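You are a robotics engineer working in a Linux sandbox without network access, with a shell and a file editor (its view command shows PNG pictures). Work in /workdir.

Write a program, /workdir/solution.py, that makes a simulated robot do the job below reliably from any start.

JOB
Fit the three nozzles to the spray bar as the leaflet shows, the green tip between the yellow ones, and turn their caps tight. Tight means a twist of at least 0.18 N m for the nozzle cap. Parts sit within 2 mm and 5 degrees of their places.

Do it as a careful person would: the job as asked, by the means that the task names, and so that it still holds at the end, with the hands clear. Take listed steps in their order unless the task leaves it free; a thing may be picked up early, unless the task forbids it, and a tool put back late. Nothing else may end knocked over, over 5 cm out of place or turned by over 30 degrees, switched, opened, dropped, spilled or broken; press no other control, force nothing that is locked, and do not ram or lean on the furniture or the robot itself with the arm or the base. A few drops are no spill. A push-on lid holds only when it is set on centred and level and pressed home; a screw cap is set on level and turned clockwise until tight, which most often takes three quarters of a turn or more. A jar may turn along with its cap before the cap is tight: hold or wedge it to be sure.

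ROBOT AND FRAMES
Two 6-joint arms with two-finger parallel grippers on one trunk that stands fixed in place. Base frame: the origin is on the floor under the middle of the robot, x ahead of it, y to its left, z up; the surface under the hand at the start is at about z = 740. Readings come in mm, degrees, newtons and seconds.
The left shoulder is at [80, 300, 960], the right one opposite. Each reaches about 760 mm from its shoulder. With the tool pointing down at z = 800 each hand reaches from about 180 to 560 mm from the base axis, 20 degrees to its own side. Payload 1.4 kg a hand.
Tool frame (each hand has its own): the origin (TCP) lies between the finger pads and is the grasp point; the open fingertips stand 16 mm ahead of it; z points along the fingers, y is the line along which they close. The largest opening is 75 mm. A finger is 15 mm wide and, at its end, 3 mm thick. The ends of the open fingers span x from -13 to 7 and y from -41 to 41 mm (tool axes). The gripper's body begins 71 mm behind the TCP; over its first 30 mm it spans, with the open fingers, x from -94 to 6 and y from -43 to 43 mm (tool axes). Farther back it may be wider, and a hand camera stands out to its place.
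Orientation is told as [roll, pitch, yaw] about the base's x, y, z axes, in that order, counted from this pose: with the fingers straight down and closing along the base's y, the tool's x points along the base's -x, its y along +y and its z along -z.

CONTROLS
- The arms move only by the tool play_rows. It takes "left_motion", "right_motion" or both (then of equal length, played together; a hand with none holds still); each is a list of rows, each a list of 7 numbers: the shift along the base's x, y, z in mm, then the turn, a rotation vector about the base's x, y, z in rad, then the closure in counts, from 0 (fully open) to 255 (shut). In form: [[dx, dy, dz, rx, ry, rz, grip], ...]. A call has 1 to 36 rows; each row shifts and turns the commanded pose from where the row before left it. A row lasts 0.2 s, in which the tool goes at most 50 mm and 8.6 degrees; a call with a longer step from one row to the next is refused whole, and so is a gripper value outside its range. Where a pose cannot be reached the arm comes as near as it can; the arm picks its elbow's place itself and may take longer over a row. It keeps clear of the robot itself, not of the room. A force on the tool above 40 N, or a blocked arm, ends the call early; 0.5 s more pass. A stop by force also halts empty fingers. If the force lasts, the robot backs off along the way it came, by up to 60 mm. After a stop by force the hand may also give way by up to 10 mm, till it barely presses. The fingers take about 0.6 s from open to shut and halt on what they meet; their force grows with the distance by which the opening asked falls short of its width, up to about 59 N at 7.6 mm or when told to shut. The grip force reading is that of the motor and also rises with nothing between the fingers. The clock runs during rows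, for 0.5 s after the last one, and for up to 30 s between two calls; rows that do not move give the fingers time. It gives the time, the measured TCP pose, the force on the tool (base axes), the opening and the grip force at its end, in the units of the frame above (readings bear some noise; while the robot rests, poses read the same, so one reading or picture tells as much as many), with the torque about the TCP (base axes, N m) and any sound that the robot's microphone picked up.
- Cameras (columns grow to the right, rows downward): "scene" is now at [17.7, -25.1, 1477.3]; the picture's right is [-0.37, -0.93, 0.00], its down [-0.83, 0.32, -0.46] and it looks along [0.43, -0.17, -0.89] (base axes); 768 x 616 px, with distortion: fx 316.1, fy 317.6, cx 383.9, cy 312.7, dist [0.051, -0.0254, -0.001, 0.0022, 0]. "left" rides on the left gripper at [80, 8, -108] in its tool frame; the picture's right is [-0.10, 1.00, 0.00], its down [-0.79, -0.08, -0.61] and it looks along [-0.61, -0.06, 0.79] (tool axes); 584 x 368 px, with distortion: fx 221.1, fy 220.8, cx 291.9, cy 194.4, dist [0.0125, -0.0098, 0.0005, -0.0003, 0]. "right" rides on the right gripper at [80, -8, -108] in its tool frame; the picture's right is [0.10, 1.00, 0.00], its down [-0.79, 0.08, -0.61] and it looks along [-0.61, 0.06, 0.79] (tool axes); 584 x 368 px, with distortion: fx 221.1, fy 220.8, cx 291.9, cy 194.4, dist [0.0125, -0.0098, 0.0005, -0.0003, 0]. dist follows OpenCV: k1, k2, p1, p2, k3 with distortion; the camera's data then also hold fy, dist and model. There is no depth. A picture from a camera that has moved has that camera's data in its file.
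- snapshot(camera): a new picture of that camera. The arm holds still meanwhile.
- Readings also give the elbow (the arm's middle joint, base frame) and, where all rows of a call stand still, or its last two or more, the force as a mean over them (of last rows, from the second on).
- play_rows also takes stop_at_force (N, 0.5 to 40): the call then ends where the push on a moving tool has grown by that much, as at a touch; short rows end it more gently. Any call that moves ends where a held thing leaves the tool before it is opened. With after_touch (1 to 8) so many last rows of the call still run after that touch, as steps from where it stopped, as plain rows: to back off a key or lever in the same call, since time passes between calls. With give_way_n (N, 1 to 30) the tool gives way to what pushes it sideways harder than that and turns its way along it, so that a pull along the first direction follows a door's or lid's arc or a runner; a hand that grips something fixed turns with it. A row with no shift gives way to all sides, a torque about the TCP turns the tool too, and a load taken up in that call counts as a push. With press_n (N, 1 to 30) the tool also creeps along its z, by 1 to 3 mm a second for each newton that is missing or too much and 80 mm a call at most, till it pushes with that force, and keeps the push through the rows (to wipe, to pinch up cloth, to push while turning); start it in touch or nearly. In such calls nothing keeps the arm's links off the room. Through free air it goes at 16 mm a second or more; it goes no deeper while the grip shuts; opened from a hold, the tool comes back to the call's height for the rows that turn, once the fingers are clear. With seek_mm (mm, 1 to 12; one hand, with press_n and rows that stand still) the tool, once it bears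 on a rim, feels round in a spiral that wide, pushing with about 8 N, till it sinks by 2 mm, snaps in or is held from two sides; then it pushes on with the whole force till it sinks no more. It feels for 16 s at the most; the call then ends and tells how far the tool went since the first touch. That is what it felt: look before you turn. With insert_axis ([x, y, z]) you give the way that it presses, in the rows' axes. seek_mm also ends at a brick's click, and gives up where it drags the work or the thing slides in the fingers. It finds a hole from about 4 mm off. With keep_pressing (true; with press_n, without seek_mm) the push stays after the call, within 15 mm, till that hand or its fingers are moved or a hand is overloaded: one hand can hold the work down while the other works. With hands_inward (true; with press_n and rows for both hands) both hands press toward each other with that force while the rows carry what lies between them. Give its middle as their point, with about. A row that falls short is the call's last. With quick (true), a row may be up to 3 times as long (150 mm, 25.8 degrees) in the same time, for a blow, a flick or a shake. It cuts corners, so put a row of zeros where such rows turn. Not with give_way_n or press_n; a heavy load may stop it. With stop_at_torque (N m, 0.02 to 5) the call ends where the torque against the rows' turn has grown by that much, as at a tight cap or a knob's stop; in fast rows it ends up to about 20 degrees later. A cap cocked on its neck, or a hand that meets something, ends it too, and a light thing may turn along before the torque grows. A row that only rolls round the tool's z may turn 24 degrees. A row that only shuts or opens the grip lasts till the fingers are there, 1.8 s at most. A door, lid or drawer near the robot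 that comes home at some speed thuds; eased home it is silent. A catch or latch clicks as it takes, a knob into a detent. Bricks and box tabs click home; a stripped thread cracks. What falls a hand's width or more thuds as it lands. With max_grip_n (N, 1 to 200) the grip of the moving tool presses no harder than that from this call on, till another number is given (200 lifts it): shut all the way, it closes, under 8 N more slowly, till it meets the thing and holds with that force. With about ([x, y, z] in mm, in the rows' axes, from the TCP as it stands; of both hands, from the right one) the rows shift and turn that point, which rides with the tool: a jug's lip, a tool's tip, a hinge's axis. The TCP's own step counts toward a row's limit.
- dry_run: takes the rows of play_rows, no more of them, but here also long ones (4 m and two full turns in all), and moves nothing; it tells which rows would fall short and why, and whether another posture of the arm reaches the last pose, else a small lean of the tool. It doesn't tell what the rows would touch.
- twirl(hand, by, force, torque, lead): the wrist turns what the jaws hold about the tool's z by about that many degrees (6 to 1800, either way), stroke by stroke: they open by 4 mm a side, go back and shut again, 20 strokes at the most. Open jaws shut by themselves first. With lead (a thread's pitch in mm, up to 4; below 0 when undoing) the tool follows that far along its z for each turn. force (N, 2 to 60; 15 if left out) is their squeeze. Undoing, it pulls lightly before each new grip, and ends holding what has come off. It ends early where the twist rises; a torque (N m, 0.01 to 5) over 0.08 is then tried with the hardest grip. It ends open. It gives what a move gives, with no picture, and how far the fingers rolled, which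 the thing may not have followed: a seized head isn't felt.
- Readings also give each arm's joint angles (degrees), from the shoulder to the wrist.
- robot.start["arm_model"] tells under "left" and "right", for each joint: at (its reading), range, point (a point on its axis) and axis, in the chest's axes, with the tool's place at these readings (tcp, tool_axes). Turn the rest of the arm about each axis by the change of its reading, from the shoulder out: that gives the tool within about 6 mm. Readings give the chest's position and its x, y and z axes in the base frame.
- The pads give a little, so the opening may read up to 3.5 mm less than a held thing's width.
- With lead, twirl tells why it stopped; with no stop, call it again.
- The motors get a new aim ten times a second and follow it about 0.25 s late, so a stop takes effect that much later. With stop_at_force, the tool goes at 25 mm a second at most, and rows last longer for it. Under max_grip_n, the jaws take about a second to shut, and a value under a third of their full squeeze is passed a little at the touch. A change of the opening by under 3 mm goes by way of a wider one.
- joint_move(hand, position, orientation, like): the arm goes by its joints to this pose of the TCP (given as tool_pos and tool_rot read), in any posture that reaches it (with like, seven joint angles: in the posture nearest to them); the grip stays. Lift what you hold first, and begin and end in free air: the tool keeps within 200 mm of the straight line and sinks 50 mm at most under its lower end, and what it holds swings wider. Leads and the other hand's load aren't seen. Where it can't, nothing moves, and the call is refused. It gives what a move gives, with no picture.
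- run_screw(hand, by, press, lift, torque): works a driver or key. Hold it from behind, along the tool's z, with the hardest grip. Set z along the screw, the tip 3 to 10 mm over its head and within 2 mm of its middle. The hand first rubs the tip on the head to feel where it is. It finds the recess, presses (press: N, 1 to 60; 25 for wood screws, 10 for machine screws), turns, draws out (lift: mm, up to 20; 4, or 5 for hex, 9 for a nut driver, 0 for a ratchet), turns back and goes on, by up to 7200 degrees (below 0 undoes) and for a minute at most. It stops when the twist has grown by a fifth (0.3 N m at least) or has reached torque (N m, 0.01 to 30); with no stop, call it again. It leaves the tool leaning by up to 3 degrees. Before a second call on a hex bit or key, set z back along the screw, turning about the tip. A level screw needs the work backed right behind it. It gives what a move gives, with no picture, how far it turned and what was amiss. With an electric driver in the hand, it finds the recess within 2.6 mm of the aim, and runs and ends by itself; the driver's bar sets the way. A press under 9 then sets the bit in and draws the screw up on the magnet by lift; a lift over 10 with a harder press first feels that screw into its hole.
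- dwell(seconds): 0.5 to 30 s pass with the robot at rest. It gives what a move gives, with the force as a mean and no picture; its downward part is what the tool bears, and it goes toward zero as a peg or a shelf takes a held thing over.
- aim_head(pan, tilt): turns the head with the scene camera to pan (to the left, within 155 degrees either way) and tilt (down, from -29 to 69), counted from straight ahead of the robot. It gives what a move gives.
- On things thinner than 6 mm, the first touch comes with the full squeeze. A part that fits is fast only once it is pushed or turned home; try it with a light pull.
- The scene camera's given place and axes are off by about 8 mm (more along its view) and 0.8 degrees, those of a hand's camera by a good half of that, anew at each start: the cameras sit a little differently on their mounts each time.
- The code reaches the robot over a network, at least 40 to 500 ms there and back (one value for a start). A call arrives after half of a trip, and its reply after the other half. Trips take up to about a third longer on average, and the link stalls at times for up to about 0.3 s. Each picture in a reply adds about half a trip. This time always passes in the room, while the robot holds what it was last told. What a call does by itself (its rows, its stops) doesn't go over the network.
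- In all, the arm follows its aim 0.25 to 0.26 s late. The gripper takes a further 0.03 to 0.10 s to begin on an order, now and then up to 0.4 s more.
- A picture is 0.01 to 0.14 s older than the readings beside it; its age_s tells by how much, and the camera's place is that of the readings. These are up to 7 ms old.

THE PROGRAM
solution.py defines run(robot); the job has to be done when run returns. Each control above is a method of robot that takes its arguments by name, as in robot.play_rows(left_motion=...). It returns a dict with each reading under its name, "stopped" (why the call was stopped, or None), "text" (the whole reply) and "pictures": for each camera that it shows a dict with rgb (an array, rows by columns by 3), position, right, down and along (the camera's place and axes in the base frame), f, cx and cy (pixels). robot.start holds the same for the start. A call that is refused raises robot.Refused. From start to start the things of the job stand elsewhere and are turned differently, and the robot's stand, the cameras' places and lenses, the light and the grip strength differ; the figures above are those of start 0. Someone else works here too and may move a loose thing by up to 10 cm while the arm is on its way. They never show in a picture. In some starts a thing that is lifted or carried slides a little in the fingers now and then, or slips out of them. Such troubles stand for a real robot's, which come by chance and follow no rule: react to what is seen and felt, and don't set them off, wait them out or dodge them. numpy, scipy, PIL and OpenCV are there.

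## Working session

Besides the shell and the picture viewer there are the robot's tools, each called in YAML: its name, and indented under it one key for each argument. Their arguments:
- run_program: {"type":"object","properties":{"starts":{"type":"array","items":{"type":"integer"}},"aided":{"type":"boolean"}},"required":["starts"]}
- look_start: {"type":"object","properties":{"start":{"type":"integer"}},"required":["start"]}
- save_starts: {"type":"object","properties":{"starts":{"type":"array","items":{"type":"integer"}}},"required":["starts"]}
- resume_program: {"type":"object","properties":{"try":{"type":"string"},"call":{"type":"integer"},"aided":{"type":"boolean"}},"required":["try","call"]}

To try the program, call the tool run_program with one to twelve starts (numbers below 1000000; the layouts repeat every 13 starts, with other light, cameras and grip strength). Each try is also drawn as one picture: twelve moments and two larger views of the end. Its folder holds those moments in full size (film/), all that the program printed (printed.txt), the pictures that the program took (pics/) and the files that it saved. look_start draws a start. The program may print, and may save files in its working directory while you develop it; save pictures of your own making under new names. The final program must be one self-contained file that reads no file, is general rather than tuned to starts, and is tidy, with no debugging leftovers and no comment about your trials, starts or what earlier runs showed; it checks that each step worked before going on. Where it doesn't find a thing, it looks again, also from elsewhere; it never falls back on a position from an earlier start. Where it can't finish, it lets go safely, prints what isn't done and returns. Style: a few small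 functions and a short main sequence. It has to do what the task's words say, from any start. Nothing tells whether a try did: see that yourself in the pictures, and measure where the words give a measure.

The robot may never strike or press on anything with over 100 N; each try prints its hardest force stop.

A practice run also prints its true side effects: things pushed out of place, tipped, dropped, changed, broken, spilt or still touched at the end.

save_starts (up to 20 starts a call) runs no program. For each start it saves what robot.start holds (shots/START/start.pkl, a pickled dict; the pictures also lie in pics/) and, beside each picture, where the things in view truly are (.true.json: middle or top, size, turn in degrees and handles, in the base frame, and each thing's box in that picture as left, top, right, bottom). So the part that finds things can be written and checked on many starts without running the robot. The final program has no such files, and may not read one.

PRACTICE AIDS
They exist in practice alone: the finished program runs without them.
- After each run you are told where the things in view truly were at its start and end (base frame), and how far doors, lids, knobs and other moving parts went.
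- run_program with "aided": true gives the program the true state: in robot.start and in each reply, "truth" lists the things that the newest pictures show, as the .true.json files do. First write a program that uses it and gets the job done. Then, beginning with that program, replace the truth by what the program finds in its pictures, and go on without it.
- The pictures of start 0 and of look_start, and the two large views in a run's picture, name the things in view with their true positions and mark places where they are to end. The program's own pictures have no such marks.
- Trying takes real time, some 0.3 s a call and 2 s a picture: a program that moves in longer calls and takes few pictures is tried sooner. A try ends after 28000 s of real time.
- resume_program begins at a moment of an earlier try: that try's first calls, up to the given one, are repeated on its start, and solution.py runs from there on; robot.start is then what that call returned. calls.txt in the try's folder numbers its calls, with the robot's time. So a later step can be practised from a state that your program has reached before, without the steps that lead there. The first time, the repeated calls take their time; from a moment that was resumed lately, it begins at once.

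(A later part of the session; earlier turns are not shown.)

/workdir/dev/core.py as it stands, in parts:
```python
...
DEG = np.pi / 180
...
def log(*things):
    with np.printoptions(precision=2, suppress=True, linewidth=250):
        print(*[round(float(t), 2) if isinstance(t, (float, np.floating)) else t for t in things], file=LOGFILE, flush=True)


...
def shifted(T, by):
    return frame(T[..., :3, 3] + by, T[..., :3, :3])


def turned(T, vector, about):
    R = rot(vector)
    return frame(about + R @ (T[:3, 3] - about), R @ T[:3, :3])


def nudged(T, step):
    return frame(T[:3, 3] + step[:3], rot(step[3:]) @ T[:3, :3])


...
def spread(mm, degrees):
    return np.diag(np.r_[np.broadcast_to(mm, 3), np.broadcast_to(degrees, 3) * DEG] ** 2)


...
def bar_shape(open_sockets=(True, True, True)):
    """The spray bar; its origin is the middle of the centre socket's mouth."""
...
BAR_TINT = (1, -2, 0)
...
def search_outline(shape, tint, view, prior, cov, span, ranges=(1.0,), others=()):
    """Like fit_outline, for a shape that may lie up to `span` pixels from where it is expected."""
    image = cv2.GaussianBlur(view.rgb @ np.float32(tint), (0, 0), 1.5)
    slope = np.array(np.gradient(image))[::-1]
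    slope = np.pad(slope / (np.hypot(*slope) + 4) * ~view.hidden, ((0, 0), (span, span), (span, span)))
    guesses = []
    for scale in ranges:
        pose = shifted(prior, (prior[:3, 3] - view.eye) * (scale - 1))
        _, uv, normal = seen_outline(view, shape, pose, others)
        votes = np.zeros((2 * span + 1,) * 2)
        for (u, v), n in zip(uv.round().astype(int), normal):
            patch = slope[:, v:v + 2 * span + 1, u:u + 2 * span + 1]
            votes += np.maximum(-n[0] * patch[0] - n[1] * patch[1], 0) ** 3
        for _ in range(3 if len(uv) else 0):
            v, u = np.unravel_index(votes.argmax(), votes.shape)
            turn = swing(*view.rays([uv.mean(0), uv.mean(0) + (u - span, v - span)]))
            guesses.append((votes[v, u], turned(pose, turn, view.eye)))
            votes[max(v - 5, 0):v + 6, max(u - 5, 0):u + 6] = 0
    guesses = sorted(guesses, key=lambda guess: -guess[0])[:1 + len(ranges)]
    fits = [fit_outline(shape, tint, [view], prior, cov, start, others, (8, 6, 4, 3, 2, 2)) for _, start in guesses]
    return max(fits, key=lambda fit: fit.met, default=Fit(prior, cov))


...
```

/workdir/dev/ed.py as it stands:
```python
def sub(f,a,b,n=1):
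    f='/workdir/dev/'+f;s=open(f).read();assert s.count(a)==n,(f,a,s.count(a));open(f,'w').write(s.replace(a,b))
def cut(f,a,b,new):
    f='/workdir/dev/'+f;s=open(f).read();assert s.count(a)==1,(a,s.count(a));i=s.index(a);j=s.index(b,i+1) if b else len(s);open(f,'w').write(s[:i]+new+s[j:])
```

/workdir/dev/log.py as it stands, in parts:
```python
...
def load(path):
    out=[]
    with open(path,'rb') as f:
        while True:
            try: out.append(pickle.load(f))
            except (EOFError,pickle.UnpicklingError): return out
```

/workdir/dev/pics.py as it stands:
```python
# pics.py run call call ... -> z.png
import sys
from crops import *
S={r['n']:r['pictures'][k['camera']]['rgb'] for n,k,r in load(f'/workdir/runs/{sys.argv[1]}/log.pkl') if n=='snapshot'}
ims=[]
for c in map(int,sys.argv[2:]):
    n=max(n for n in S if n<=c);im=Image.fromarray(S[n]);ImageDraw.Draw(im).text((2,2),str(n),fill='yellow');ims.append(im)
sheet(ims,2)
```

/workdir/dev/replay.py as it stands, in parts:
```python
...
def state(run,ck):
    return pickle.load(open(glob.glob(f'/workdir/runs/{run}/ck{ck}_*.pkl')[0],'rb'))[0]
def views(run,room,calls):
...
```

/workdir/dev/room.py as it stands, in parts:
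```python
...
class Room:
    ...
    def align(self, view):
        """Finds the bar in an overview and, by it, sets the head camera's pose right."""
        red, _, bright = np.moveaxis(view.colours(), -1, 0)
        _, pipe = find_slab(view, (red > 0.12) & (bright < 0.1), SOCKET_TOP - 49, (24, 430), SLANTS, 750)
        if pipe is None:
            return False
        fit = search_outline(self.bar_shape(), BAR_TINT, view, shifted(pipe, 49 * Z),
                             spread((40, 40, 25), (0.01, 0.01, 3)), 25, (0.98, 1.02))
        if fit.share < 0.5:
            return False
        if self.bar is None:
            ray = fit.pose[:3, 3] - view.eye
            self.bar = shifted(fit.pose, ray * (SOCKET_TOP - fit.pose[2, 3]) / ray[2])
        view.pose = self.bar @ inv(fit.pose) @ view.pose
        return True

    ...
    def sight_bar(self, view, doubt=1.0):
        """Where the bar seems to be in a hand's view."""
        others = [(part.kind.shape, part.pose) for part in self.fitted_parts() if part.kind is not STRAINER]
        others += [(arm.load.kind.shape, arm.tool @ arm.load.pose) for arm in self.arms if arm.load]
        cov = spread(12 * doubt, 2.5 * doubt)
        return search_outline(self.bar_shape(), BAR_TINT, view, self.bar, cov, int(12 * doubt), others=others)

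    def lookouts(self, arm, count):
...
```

```bash
cd /workdir; grep -v "^sight\|  bar\|cover" runs/020_start57/dev.txt | grep -B40 -A32 "does not go in" | cut -c1-170
```

```text
   load 0.59 73 [-1.35 -1.85  6.45] [-0.11  0.06] moved [ 0.55 -0.6  -0.08] <blue s [539.0, -111.0, 843.0] t2 y166.0>
   miss [-0.03  1.07 -0.04] <blue s [540.0, -109.0, 844.0] t2 y167.0>
   miss [ 0.08 -1.03  0.86] <blue s [540.0, -111.0, 845.0] t2 y167.0>
   down [ 0.42 -0.88  1.74] <blue s [541.0, -111.0, 824.0] t2 y167.0>
   seat reach [8.41]
  seated <blue s [540.0, -110.0, 806.0] t0 y166.0>
== advance call 184 wall 619 cpu 37
inspect yellow tip 0.99 [363.31 244.43 758.42] [0.01 0.   1.  ] <yellow [362.0, 246.0, 757.0] t0 y-87.0>
plan yellow tip [363.31 244.43 758.42] -> 0 1.24 left -7.5 40.0 True
  seen 0.78 [361.77 244.49 759.14]
  pick 15 [ -2.85  -0.82 -29.61] [0. 0. 0.] 46.63
  seen 0.78 [363.1  245.23 757.67]
  pick 0 [  1.32   1.   -15.04] [-0.07 -0.04 -1.08] 26.56
  seen 0.81 [363.96 244.5  756.99]
  pick 0 [ 2.27 -0.34  0.57] [-1.05 -0.11 -2.01] 10.26
  seen 0.76 [364.45 244.76 756.92]
  pick 0 [-0.32  0.18 -0.39] [-0.45 -0.08 -1.77] 11.17
  width 11.2 [ 5.3  -0.51 11.92] <yellow [362.0, 247.0, 758.0] t0 y-87.0>
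== insert call 209 wall 708 cpu 42
stations 1.71 -22.5 [564.25   0.46 892.7 ]
   load 0.84 69 [-0.95  3.63 32.96] [-2.63  1.05] moved [-1.48  0.77 -0.86] <blue s [540.0, 110.0, 806.0] t0 y165.0> <yellow [540.0, 113.0, 866.0] t1 y-101.0>
   miss [ 0.66 -1.7  -1.28] <blue s [540.0, 110.0, 806.0] t0 y165.0> <yellow [540.0, 107.0, 838.0] t2 y-102.0>
   load 0.93 76 [-0.77 -2.99  4.68] [0.03 0.01] moved [-0.02 -0.   -0.37] <blue s [540.0, 110.0, 806.0] t0 y165.0> <yellow [540.0, 107.0, 838.0] t2 y-102.0>
   miss [0.74 0.17 0.71] <blue s [540.0, 110.0, 806.0] t0 y165.0> <yellow [541.0, 110.0, 841.0] t2 y-102.0>
   down [0.31 0.27 6.9 ] <blue s [540.0, 110.0, 806.0] t0 y165.0> <yellow [541.0, 110.0, 833.0] t2 y-101.0>
   load 0.89 75 [-3.65  2.13 10.29] [ 0.09 -3.61] moved [-0.23  0.09 -0.12] <blue s [540.0, 110.0, 806.0] t0 y165.0> <yellow [537.0, 111.0, 844.0] t3 y-101.0>
   miss [-0.   -0.44 -0.19] <blue s [540.0, 110.0, 806.0] t0 y165.0> <yellow [541.0, 109.0, 842.0] t3 y-102.0>
   load 0.74 65 [ 0.05 -1.15  7.6 ] [-0.26  0.06] moved [-0.15 -0.02 -0.39] <blue s [540.0, 110.0, 806.0] t0 y165.0> <yellow [541.0, 109.0, 842.0] t3 y-102.0>
   miss [-0.19  0.42  0.42] <blue s [540.0, 110.0, 806.0] t0 y165.0> <yellow [541.0, 111.0, 841.0] t3 y-102.0>
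   down [ 0.69 -0.67  7.22] <blue s [540.0, 110.0, 806.0] t0 y165.0> <yellow [541.0, 109.0, 833.0] t3 y-101.0>
   load 0.76 66 [-3.26  0.94  9.96] [ 0.45 -2.08] moved [-0.06  0.15 -0.09] <blue s [540.0, 110.0, 806.0] t0 y165.0> <yellow [538.0, 111.0, 844.0] t3 y-101.0>
   miss [ 0.34 -0.46  0.49] <blue s [540.0, 110.0, 806.0] t0 y165.0> <yellow [541.0, 109.0, 843.0] t4 y-101.0>
   load 0.64 59 [ 0.29 -1.14  8.09] [-0.43  0.02] moved [-0.1   0.04 -0.45] <blue s [540.0, 110.0, 806.0] t0 y165.0> <yellow [541.0, 109.0, 843.0] t4 y-101.0>
   miss [-0.06  0.47  1.5 ] <blue s [540.0, 110.0, 806.0] t0 y165.0> <yellow [541.0, 110.0, 843.0] t4 y-101.0>
   down [0.71 0.19 6.52] <blue s [540.0, 110.0, 806.0] t0 y165.0> <yellow [542.0, 110.0, 834.0] t5 y-101.0>
   load 0.73 65 [-4.88  2.18 11.35] [ 0.24 -3.44] moved [-0.03  0.28  0.52] <blue s [540.0, 110.0, 806.0] t0 y165.0> <yellow [536.0, 112.0, 845.0] t5 y-101.0>
   miss [-0.26 -0.61 -1.25] <blue s [540.0, 110.0, 806.0] t0 y165.0> <yellow [541.0, 108.0, 841.0] t8 y-101.0>
   load 0.61 54 [-0.65 -1.99  6.68] [-0.14 -0.01] moved [-0.2   0.05 -0.03] <blue s [540.0, 110.0, 806.0] t0 y165.0> <yellow [541.0, 108.0, 841.0] t8 y-101.0>
   miss [ 0.   -0.04 -0.62] <blue s [540.0, 110.0, 806.0] t0 y165.0> <yellow [541.0, 110.0, 840.0] t8 y-101.0>
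   down [-0.04 -0.12  6.6 ] <blue s [540.0, 110.0, 806.0] t0 y165.0> <yellow [541.0, 110.0, 833.0] t8 y-102.0>
TROUBLE the yellow tip does not go in
  set down 0.86 [470. 400. 751.] 40.0 5 [ 1.06 -2.28 -3.53]
  set down 0.86 [470. 400. 751.] 40.0 9 [ 5.23 -1.47 -3.7 ]
  stands <yellow [474.0, 399.0, 749.0] t0 y-66.0>
== review call 269 wall 870 cpu 47
   seat fit 0.0 0.0 [ 0. -0. -4.] [ 0. -0.]
review yellow tip 0 1 <blue s [540.0, 110.0, 806.0] t0 y165.0>
== advance call 278 wall 893 cpu 50
inspect yellow tip 0.95 [475.34 396.79 750.15] [0.02 0.01 1.  ] <yellow [474.0, 399.0, 749.0] t0 y-66.0>
plan yellow tip [475.34 396.79 750.15] -> 0 1.36 left 30.0 35.0 True
  seen 0.76 [472.82 395.86 750.89]
  pick 15 [ -1.82   1.21 -25.4 ] [0. 0. 0.] 58.14
  seen 0.81 [472.02 397.24 749.86]
  pick 0 [  0.46   1.4  -15.13] [-0.38 -0.05 -0.67] 31.79
  seen 0.84 [472.1  397.36 749.09]
  pick 0 [0.64 0.05 0.05] [-0.73 -0.23 -1.3 ] 15.92
  width 11.0 [ 2.48 -0.68 12.41] <yellow [473.0, 399.0, 749.0] t0 y-66.0>
== insert call 298 wall 948 cpu 56
stations 2.0 7.5 [615.36  25.4  892.7 ]
   load 0.89 58 [-0.75  0.11 29.48] [ 0.91 -0.43] moved [ 1.24  0.37 -1.25] <blue s [540.0, 110.0, 806.0] t0 y165.0> <yellow [540.0, 110.0, 862.0] t0 y-89.0>
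   miss [-0.11  0.07 -0.49] <blue s [540.0, 110.0, 806.0] t0 y165.0> <yellow [540.0, 109.0, 840.0] t1 y-88.0>
   load 0.9 55 [-0.72 -1.23  6.32] [-0.67  0.43] moved [ 0.11  0.06 -0.23] <blue s [540.0, 110.0, 806.0] t0 y165.0> <yellow [540.0, 109.0, 839.0] t1 y-89.0>
   miss [-0.35 -1.29  0.68] <blue s [540.0, 110.0, 806.0] t0 y165.0> <yellow [541.0, 109.0, 841.0] t1 y-88.0>
   miss [ 0.94  0.32 -0.52] <blue s [540.0, 110.0, 806.0] t0 y165.0> <yellow [542.0, 111.0, 840.0] t1 y-89.0>
   down [-0.29 -0.87  4.18] <blue s [541.0, 110.0, 806.0] t0 y165.0> <yellow [540.0, 110.0, 829.0] t1 y-88.0>
   seat fit 0.71 76.21 [-0.58 -0.2  -2.54] [-1.03  0.6 ]
  seated <blue s [541.0, 110.0, 806.0] t0 y165.0> <yellow [541.0, 110.0, 829.0] t0 y-89.0>
== advance call 319 wall 1002 cpu 58
inspect green tip 0.95 [363.46 442.51 749.97] [0.03 0.03 1.  ] <green  [363.0, 444.0, 749.0] t0 y89.0>
plan green tip [363.46 442.51 749.97] -> 1 1.21 left 22.5 40.0 True
  seen 0.79 [361.33 441.57 752.28]
  pick 15 [ -3.51  -1.13 -27.39] [0. 0. 0.] 61.52
  seen 0.79 [361.75 443.04 749.09]
```

```bash
cd /workdir; grep "^sight" runs/020_start64/dev.txt | cut -c1-150 | sed -n '1,16p;57,80p'; cd dev; python3 pics.py 020_start64 3 15 17 19 21 23
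```

```text
sight left 0.41 72.27 [-35.98   8.69  -2.38   0.02  -0.01   0.07] [0. 0. 0. 0. 0. 0.]
sight left 0.42 106.4 [-28.63   1.    -1.36   0.     0.1   -0.02] [0. 0. 0. 0. 0. 0.]
sight left 0.25 88.14 [-10.82   4.27  -2.41   0.01  -0.06   0.04] [0. 0. 0. 0. 0. 0.]
sight left 0.21 51.79 [-42.34  -4.85  -8.82  -0.04   0.09  -0.13] [0. 0. 0. 0. 0. 0.]
sight left 0.28 94.35 [-3.69  2.11  0.05 -0.04 -0.   -0.03] [0. 0. 0. 0. 0. 0.]
sight left 0.33 109.58 [-11.96  -2.02   2.28  -0.04  -0.01   0.  ] [0. 0. 0. 0. 0. 0.]
sight left 0.23 79.14 [ 1.37 -6.78  1.98  0.    0.03 -0.02] [0. 0. 0. 0. 0. 0.]
sight left 0.25 83.39 [-11.9   -4.23   0.39  -0.09  -0.05  -0.06] [0. 0. 0. 0. 0. 0.]
sight left 0.39 67.83 [-34.49   8.35  -3.74   0.03  -0.02   0.05] [0. 0. 0. 0. 0. 0.]
sight left 0.35 90.52 [-33.94  -0.38  -1.5    0.01   0.11  -0.07] [0. 0. 0. 0. 0. 0.]
sight left 0.24 88.25 [-6.39 -0.38 -5.85 -0.01 -0.03  0.01] [0. 0. 0. 0. 0. 0.]
sight left 0.23 55.21 [-41.84  -5.57  -9.68  -0.03   0.09  -0.13] [0. 0. 0. 0. 0. 0.]
sight left 0.25 89.7 [-11.32   4.86   3.43  -0.03  -0.04   0.01] [0. 0. 0. 0. 0. 0.]
sight left 0.32 107.74 [-10.84  -3.55   2.26  -0.06  -0.03  -0.01] [0. 0. 0. 0. 0. 0.]
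sight left 0.22 75.23 [ 0.38 -5.31  1.66 -0.01 -0.01 -0.04] [0. 0. 0. 0. 0. 0.]
sight left 0.25 82.88 [-11.59  -5.59  -0.36  -0.09  -0.06  -0.06] [0. 0. 0. 0. 0. 0.]
sight left 0.36 67.98 [-28.41   4.61  10.84   0.02   0.02   0.02] [0. 0. 0. 0. 0. 0.]
sight left 0.39 99.25 [-31.15  -0.11  -0.85   0.     0.1   -0.04] [0. 0. 0. 0. 0. 0.]
sight left 0.2 70.73 [ -3.69   7.77 -26.18  -0.03  -0.04  -0.04] [0. 0. 0. 0. 0. 0.]
sight left 0.24 55.09 [-41.8   -6.61 -10.14  -0.04   0.08  -0.13] [0. 0. 0. 0. 0. 0.]
sight left 0.26 91.51 [-9.77  9.03 -7.38  0.   -0.    0.05] [0. 0. 0. 0. 0. 0.]
sight left 0.33 112.2 [-11.74  -1.09   2.61  -0.05  -0.02  -0.  ] [0. 0. 0. 0. 0. 0.]
sight left 0.23 78.02 [ 1.49 -6.03  2.11 -0.    0.04 -0.03] [0. 0. 0. 0. 0. 0.]
sight left 0.25 82.98 [-11.43  -6.04  -0.35  -0.09  -0.05  -0.06] [0. 0. 0. 0. 0. 0.]
sight left 0.6 106.87 [-2.98  6.64  0.36 -0.01  0.01  0.08] [ 0.22  0.4  -0.43  0.09  2.71  3.99]
sight left 0.84 193.53 [-4.36 -6.21 14.89 -0.06  0.03 -0.02] [-0.48 -0.36  0.86 -0.68 -0.27  4.46]
sight left 0.9 309.31 [-0.47 -2.24  2.44 -0.02  0.    0.01] [-0.41  0.23 -0.04 -0.16 -0.54  5.1 ]
sight left 0.89 148.22 [ 0.48  1.42  0.69 -0.01  0.01 -0.  ] [-0.62  0.16  0.   -0.16 -0.92  4.98]
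sight left 0.91 306.65 [-1.47 -0.92  1.32 -0.    0.01  0.  ] [-0.56  0.17  0.05 -0.15 -0.88  5.08]
sight left 0.9 296.17 [-1.88  1.58 -0.3   0.    0.01  0.  ] [-0.45  0.28 -0.12 -0.11 -0.85  5.24]
sight left 0.91 281.67 [-1.11 -1.11  1.2  -0.    0.01 -0.  ] [-0.39  0.38 -0.19 -0.18 -0.84  5.34]
sight left 0.85 264.74 [ 0.11  0.88  0.6  -0.    0.01 -0.  ] [-0.44  0.36 -0.13 -0.25 -0.92  5.3 ]
sight right 0.93 269.0 [ 1.85  1.44  3.93 -0.01 -0.02  0.  ] [-0.49  0.3   0.17  0.1  -0.91  0.16]
sight right 0.93 280.0 [ 2.5  -4.5  -5.8  -0.01  0.02 -0.01] [-0.75 -0.24  0.87 -0.2  -1.71 -0.17]
sight right 0.81 252.0 [-0.93 -0.58 -0.48  0.    0.01  0.01] [-0.63 -0.17  0.68 -0.17 -1.57 -0.02]
sight right 0.89 306.9 [-0.44  1.04  1.3   0.01  0.01  0.  ] [-0.64 -0.18  0.77 -0.21 -1.49 -0.09]
sight right 0.96 330.97 [ 0.35 -1.87 -1.09  0.    0.01 -0.  ] [-0.61 -0.19  0.79 -0.33 -1.54 -0.21]
sight right 0.9 242.0 [ 1.06 -1.2  -0.3   0.    0.    0.  ] [-0.56 -0.19  0.74 -0.24 -1.5  -0.12]
sight right 0.93 339.0 [-0.26  2.11  2.17  0.01 -0.    0.  ] [-0.59 -0.16  0.77 -0.25 -1.48 -0.19]
sight right 0.82 104.0 [-0.83  0.59  2.83  0.01 -0.01 -0.  ] [-0.59 -0.04  0.64 -0.11 -1.43 -0.16]Traceback (most recent call last):
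  File "/workdir/dev/pics.py", line 7, in <module>
    n=max(n for n in S if n<=c);im=Image.fromarray(S[n]);ImageDraw.Draw(im).text((2,2),str(n),fill='yellow');ims.append(im)
ValueError: max() iterable argument is empty
```

View /workdir/z.png

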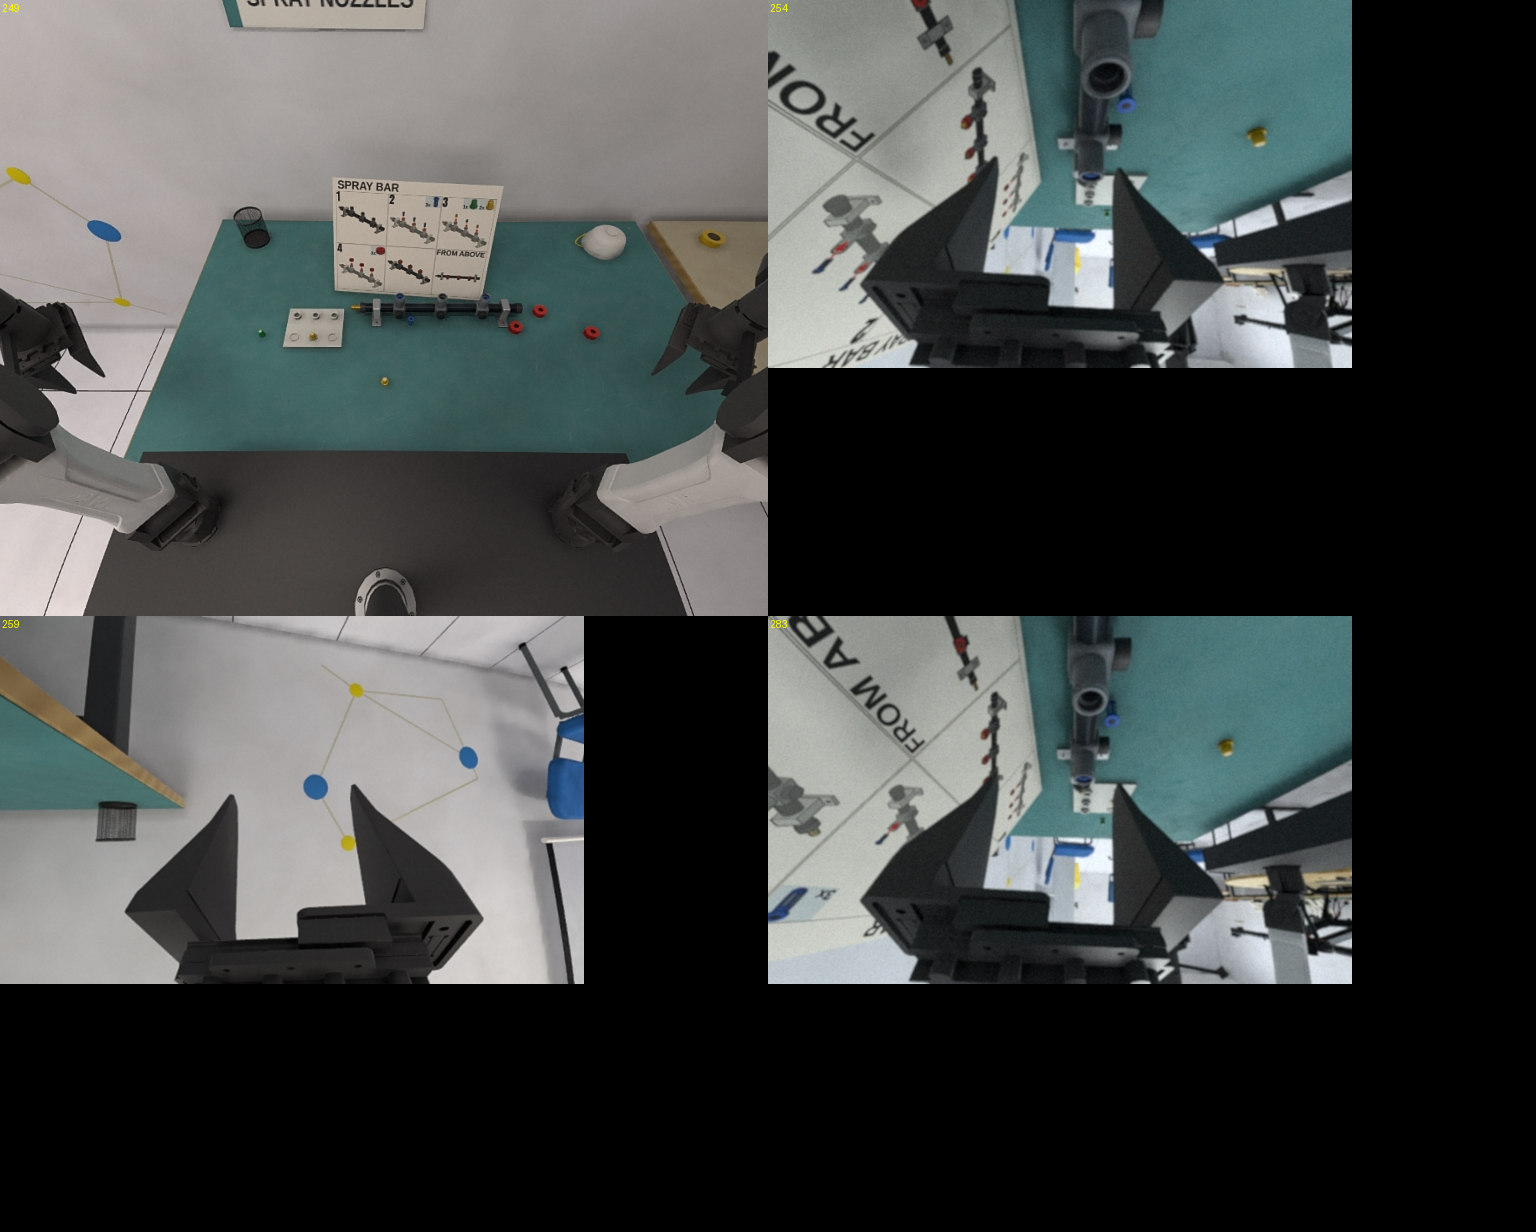

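```bash
cd /workdir/dev; cat replay.py; cat ed.py; cat tplan.py; cat log.py; grep -n "search_outline" core.py arms.py room.py job.py; grep -h "^sight" ../runs/0{18,19,20}_*/dev.txt | awk '{print $2}' | uniq -c | wc -l; for d in ../runs/0{18,19,20}_*; do grep "^sight" $d/dev.txt | awk -v d=$d '{if($3<0.55)n++} END{if(n)print d,n}'; done
```

```text
# views of a run, rebuilt with the state of a checkpoint
from job import *
import pickle,sys,exp,core,glob
from log import load
core.LOGFILE=sys.stdout
np.set_printoptions(precision=1,suppress=True,linewidth=200)
def state(run,ck):
    return pickle.load(open(glob.glob(f'/workdir/runs/{run}/ck{ck}_*.pkl')[0],'rb'))[0]
def views(run,room,calls):
    out=[]
    for n,k,r in load(f'/workdir/runs/{run}/log.pkl'):
        if n=='note' or n=='start':continue
        if r['n']>max(calls):break
        if n!='snapshot' and 'left_tool_pos' in r:
            for a in room.arms:a.take(r)
        if n=='snapshot' and r['n'] in calls:
            arm=room.arms[k['camera']=='right']
            class R:snapshot=staticmethod(lambda camera:r)
            arm.robot=R;out.append(room.look(arm))
    return out
def sub(f,a,b,n=1):
    f='/workdir/dev/'+f;s=open(f).read();assert s.count(a)==n,(f,a,s.count(a));open(f,'w').write(s.replace(a,b))
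def cut(f,a,b,new):
    f='/workdir/dev/'+f;s=open(f).read();assert s.count(a)==1,(a,s.count(a));i=s.index(a);j=s.index(b,i+1) if b else len(s);open(f,'w').write(s[:i]+new+s[j:])
# offline: plans for every layout, from the true places
from job import *
import core,job,pickle,json,glob,time,sys
from log import load
core.LOGFILE=sys.stdout
KN={'blue strainer':STRAINER,'yellow nozzle tip':YELLOW,'green nozzle tip':GREEN,'nozzle cap':CAP}
job.log=lambda *a:None
def world(st):
    L=load(f'../runs/007_start{st}/log.pkl') if st<25 else load(f"../runs/019_start{st}/log.pkl")
    r=[r for n,k,r in L if n=='snapshot' and k['camera']=='scene'][0]
    class R:
        start=L[0][2]
        def aim_head(**k):pass
        def snapshot(**k):return r
    room=Room(R);room.park=lambda *a:None;room.survey()
    room.bar=frame((540,round(room.bar[1,3]/50)*50,SOCKET_TOP));room.survey();room.parts=[]
    for a in room.arms:a.reading=a.home()
    for t in r['truth']:
        if t['name'] in KN:
            k=KN[t['name']];Rm=rot(t['yaw']*DEG*Z)@rot(t['tilt']*DEG*Y)
            room.parts.append(Part(k,frame(np.array(t['centre'])-k.height/2*Rm[:,2],Rm)))
    return room
if __name__=='__main__':
  for st in map(int,sys.argv[1:]):
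    room=world(st);out=[];t0=time.time()
    for step in STEPS:
        for n in range(12):
            empty=[k for k in range(3) if step[k] not in room.fitted[k]]
            if not empty:break
            kind=step[empty[0]];part,index=list(zip(sorted([p for p in room.parts if p.kind is kind],key=lambda p:-p.centre[1]),[k for k in empty if step[k] is kind]))[0]
            try:
                viewpoints(room,part.centre);part.shy=3*np.sign(part.centre[0]-540)*X*room.by_bar(part.centre)
                arm,yaw,tilt,fitter=plan(room,part,index)
                G=grasp_poses(part,yaw,tilt);c=room.rate(arm,shifted(G,np.arange(0,40,4)[:,None]*Z),opening=part.opening,without=part.centre)[1].min()
                arm.load=Part(kind,inv(G)@squared(part,yaw).pose);arm.opening=2*kind.radius;room.parts.remove(part);txt=f"{kind.name[:2]}{arm.side[0].upper()}{yaw/DEG:.0f}/{tilt/DEG:.0f}"+(f"c{c:.0f}" if c<6 else '')
                if fitter:
                    spot,R,cost=placings(room,arm,fitter,arm.load.pose[None,:3,2],kind);k=cost.argmin()
                    P=frame(spot[k]-R[k]@PAD,R[k])@arm.load.pose;lean=np.arccos(min(P[2,2],1))
                    if lean<kind.steady:P=frame(P[:3,3])
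                    room.parts.append(Part(kind,P).on_level(TABLE));txt+=f">({spot[k][0]:.0f},{spot[k][1]:.0f},{lean/DEG:.0f})"
                else:
                    room.travel=lambda *a,**k:None;room.look=lambda *a,**k:type("V",(),dict(placed=True));room.other(arm).jaws=lambda *a:None;rec=[];job.log=lambda *a:rec.append(a)
                    y=take_stations(room,arm,index);room.fitted[index].append(kind);txt+=f"={index}:{rec[-1][1]:.1f}";job.log=lambda *a:None
                arm.load=None;out.append(txt)
            except Trouble as e:out.append(f'!!{e}');room.fitted[index].append(kind);room.arms[0].load=room.arms[1].load=None
    print(st%13,int(room.bar[1,3]),' '.join(out),'|',[(a.side[0],round(t/DEG),round(s/DEG)) for a,t,f,s in (widest_sweep(room,k) for k in range(3))],round(time.time()-t0))
import time,pickle, numpy as np
class Logged:
    """records every call with its arguments and reply"""
    def __init__(s,robot):
        s._r=robot;s.start=robot.start;s.Refused=robot.Refused;s._f=open('log.pkl','wb');s._n=0;s._two=[];s._truth=[]
        pickle.dump(('start',{},dict(robot.start)),s._f)
    def note(s,tag,**kw):
        pickle.dump(('note',dict(tag=tag,**kw),{}),s._f);s._f.flush()
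    def __getattr__(s,name):
        f=getattr(s._r,name)
        def call(**kw):
            r=f(**kw);s._n+=1;r['wall']=time.time()
            if name=='snapshot':s._two=(s._two+[r.get('truth') or []])[-2:];s._truth=list({str(t['centre']):t for T in s._two for t in T}.values())
            elif r.get('truth'):s._truth=r['truth'];s._two=[]
            pickle.dump((name,kw,dict(r,n=s._n)),s._f);s._f.flush()
            return r
        return call
def load(path):
    out=[]
    with open(path,'rb') as f:
        while True:
            try: out.append(pickle.load(f))
            except (EOFError,pickle.UnpicklingError): return out
core.py:402:def search_outline(shape, tint, view, prior, cov, span, ranges=(1.0,), others=()):
room.py:228:        fit = search_outline(self.bar_shape(), BAR_TINT, view, shifted(pipe, 49 * Z),
room.py:285:        return search_outline(self.bar_shape(), BAR_TINT, view, self.bar, cov, int(12 * doubt), others=others)
job.py:139:        return search_outline(part.kind.shape, part.kind.tint, view, part.pose, cov, span, others=others)
job.py:381:    start = search_outline(kind.shape, kind.tint, views[0], held, spread(3, degrees), 14, others=bar).pose
60
../runs/019_start48 1
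../runs/020_start60 1
../runs/020_start64 64
../runs/020_start73 1
```

```bash
cd /workdir/dev; for f in core arms room job; do cp $f.py ${f}_v3.txt; done; cat > e.py <<'E'
from ed import *
cut('core.py','def search_outline(','    image = cv2.GaussianBlur','''def search_outline(shape, tint, view, prior, cov, span, others=(), ranges=(1,), rolls=(0,)):
    """Like fit_outline, for a shape that may lie `span` pixels off, nearer or farther, and turned in the picture."""
''')
sub('core.py','''    for scale in ranges:
        pose = shifted(prior, (prior[:3, 3] - view.eye) * (scale - 1))
''','''    for scale, roll in itertools.product(ranges, rolls):
        pose = turned(shifted(prior, (prior[:3, 3] - view.eye) * (scale - 1)), roll * view.pose[:3, 2], view.eye)
''')
sub('core.py','[:1 + len(ranges)]','[:len(ranges) + len(rolls)]')
sub('room.py','25, (0.98, 1.02))','25, ranges=(0.98, 1.02))')
sub('room.py','''        cov = spread(12 * doubt, 2.5 * doubt)
        return search_outline(self.bar_shape(), BAR_TINT, view, self.bar, cov, int(12 * doubt), others=others)
''','''        steps = np.arange(-int(doubt * 0.8), doubt * 0.8 + 0.01)
        return search_outline(self.bar_shape(), BAR_TINT, view, self.bar, spread(12 * doubt, 2.5 * doubt),
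                              int(14 * doubt), others, 1 + 0.05 * steps[abs(steps) < 2], 2.8 * DEG * steps)
''')
E
python3 e.py; cat > t10.py <<'E'
# first sightings of the bar with made-up joint offsets
from replay import *
import room as RM, time
rng=np.random.default_rng(1)
for run in sys.argv[1:]:
    L=load(f'/workdir/runs/{run}/log.pkl')
    ck=min(int(f.split('/ck')[1].split('_')[0]) for f in glob.glob(f'/workdir/runs/{run}/ck*_advance.pkl'))
    room=state(run,ck);true=[a.offsets.copy() for a in room.arms];bar=room.bar
    snaps=[(r['n'],k['camera']) for n,k,r in L if n=='snapshot' and r['n']<ck and k['camera']!='scene']
    calls=[c for side in('left','right') for c in [n for n,s in snaps if s==side][-8:][:4]]
    res=[];t0=time.time()
    for trial in range(3):
        for a,t in zip(room.arms,true):a.offsets=t+rng.uniform(-1,1,6)*np.array([1.2,2,2,4,5,6.5])*DEG
        room.bar=nudged(bar,np.r_[rng.normal(0,6,2),0,0,0,rng.normal(0,.5)*DEG])
        for v in views(run,room,calls):
            f=room.sight_bar(v,4.0);res.append(f.share)
    print(run,np.array(true).round(3)[:,5]/DEG,(np.array(res)>0.6).mean(),np.array(res).round(1),(time.time()-t0)/len(res))
E
python3 t10.py 020_start64 020_start53 020_start57 020_start62
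```

```text
020_start64 [ 4.9 -0.2] 1.0 [0.9 0.8 0.9 0.9 0.9 0.9 0.8 0.9 0.9 0.8 0.9 0.9 0.9 0.9 0.8 0.9 0.9 0.8 0.9 0.9 0.9 0.9 0.8 0.9] 1.384222278992335
020_start53 [1.2 0.4] 1.0 [0.9 0.8 0.9 0.9 0.9 0.9 0.8 0.9 0.9 0.8 0.9 0.9 0.9 0.9 0.8 0.9 0.9 0.8 0.9 0.9 0.9 0.9 0.8 0.9] 1.4764559864997864
020_start57 [-2.1  2.8] 1.0 [0.9 0.9 0.9 0.9 0.9 0.9 0.9 1.  0.9 0.9 0.9 0.9 0.9 0.9 0.9 1.  0.9 0.9 0.9 0.9 0.9 0.9 0.9 1. ] 1.686608721812566
020_start62 [-2.6 -1.9] 1.0 [0.9 0.9 0.9 0.9 0.9 0.9 0.9 0.9 0.9 0.9 0.9 0.9 0.9 0.9 0.9 0.9 0.9 0.9 0.9 0.9 0.9 0.9 0.9 0.9] 1.595652053753535
```

```bash
cd /workdir/dev; cat > t11.py <<'E'
import glob,re,collections,numpy as np
S=collections.defaultdict(list)
for f in sorted(glob.glob('../runs/0[12][089]_*/dev.txt')):
    if int(f.split('/')[2][:3])<18:continue
    L=open(f).read().split('\n');first=True
    for i,l in enumerate(L):
        if l.startswith('plan'):first=True
        if l.startswith('   cover'):
            _,k,c,s=l.split();what='load' if L[i-1].startswith('   load') else 'first' if first else 'later';first=False
            S[k,what].append((float(c),float(s)))
            if L[i+1].startswith('TROUBLE'):print(f.split('/')[2],k,what,c,s)
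for k,v in sorted(S.items()):
    v=np.array(v);ok=v.sum(1)>0.7
    print(k,len(v),'cover',np.percentile(v[ok,0],[0,5,50]).round(2),'share',np.percentile(v[ok,1],[0,5,50]).round(2),'sum',np.percentile(v[ok].sum(1),[0,5]).round(2))
E
python3 t11.py
```

```text
019_start38 gre later 0.47 0.22
019_start39 gre load 0.67 0.75
019_start45 cap later 0.57 0.08
019_start47 blu later 0.33 0.07
019_start47 blu later 0.33 0.08
020_start55 blu first 0.0 0.0
020_start63 cap later 0.5 0.09
020_start73 blu later 0.34 0.33
020_start73 blu later 0.35 0.31
020_start73 blu later 0.34 0.3
020_start73 blu later 0.37 0.27
('blu', 'first') 106 cover [0.42 0.49 0.55] share [0.76 0.8  0.93] sum [1.25 1.34]
('blu', 'later') 248 cover [0.29 0.37 0.45] share [0.34 0.5  0.74] sum [0.72 0.91]
('blu', 'load') 156 cover [0.42 0.44 0.49] share [0.42 0.56 0.69] sum [0.84 1.06]
('cap', 'first') 65 cover [0.71 0.71 0.73] share [0.85 0.86 0.94] sum [1.58 1.6 ]
('cap', 'later') 140 cover [0.47 0.51 0.56] share [0.56 0.86 0.91] sum [1.07 1.4 ]
('cap', 'load') 140 cover [0.56 0.59 0.62] share [0.68 0.77 0.91] sum [1.29 1.39]
('gre', 'first') 46 cover [0.53 0.55 0.59] share [0.67 0.71 0.84] sum [1.22 1.26]
('gre', 'later') 123 cover [0.46 0.49 0.59] share [0.24 0.44 0.84] sum [0.72 0.96]
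('gre', 'load') 58 cover [0.59 0.63 0.68] share [0.46 0.51 0.8 ] sum [1.11 1.17]
('yel', 'first') 54 cover [0.54 0.57 0.62] share [0.68 0.72 0.8 ] sum [1.31 1.32]
('yel', 'later') 133 cover [0.39 0.53 0.59] share [0.46 0.64 0.81] sum [0.9  1.16]
('yel', 'load') 140 cover [0.64 0.69 0.75] share [0.48 0.57 0.82] sum [1.19 1.32]
```

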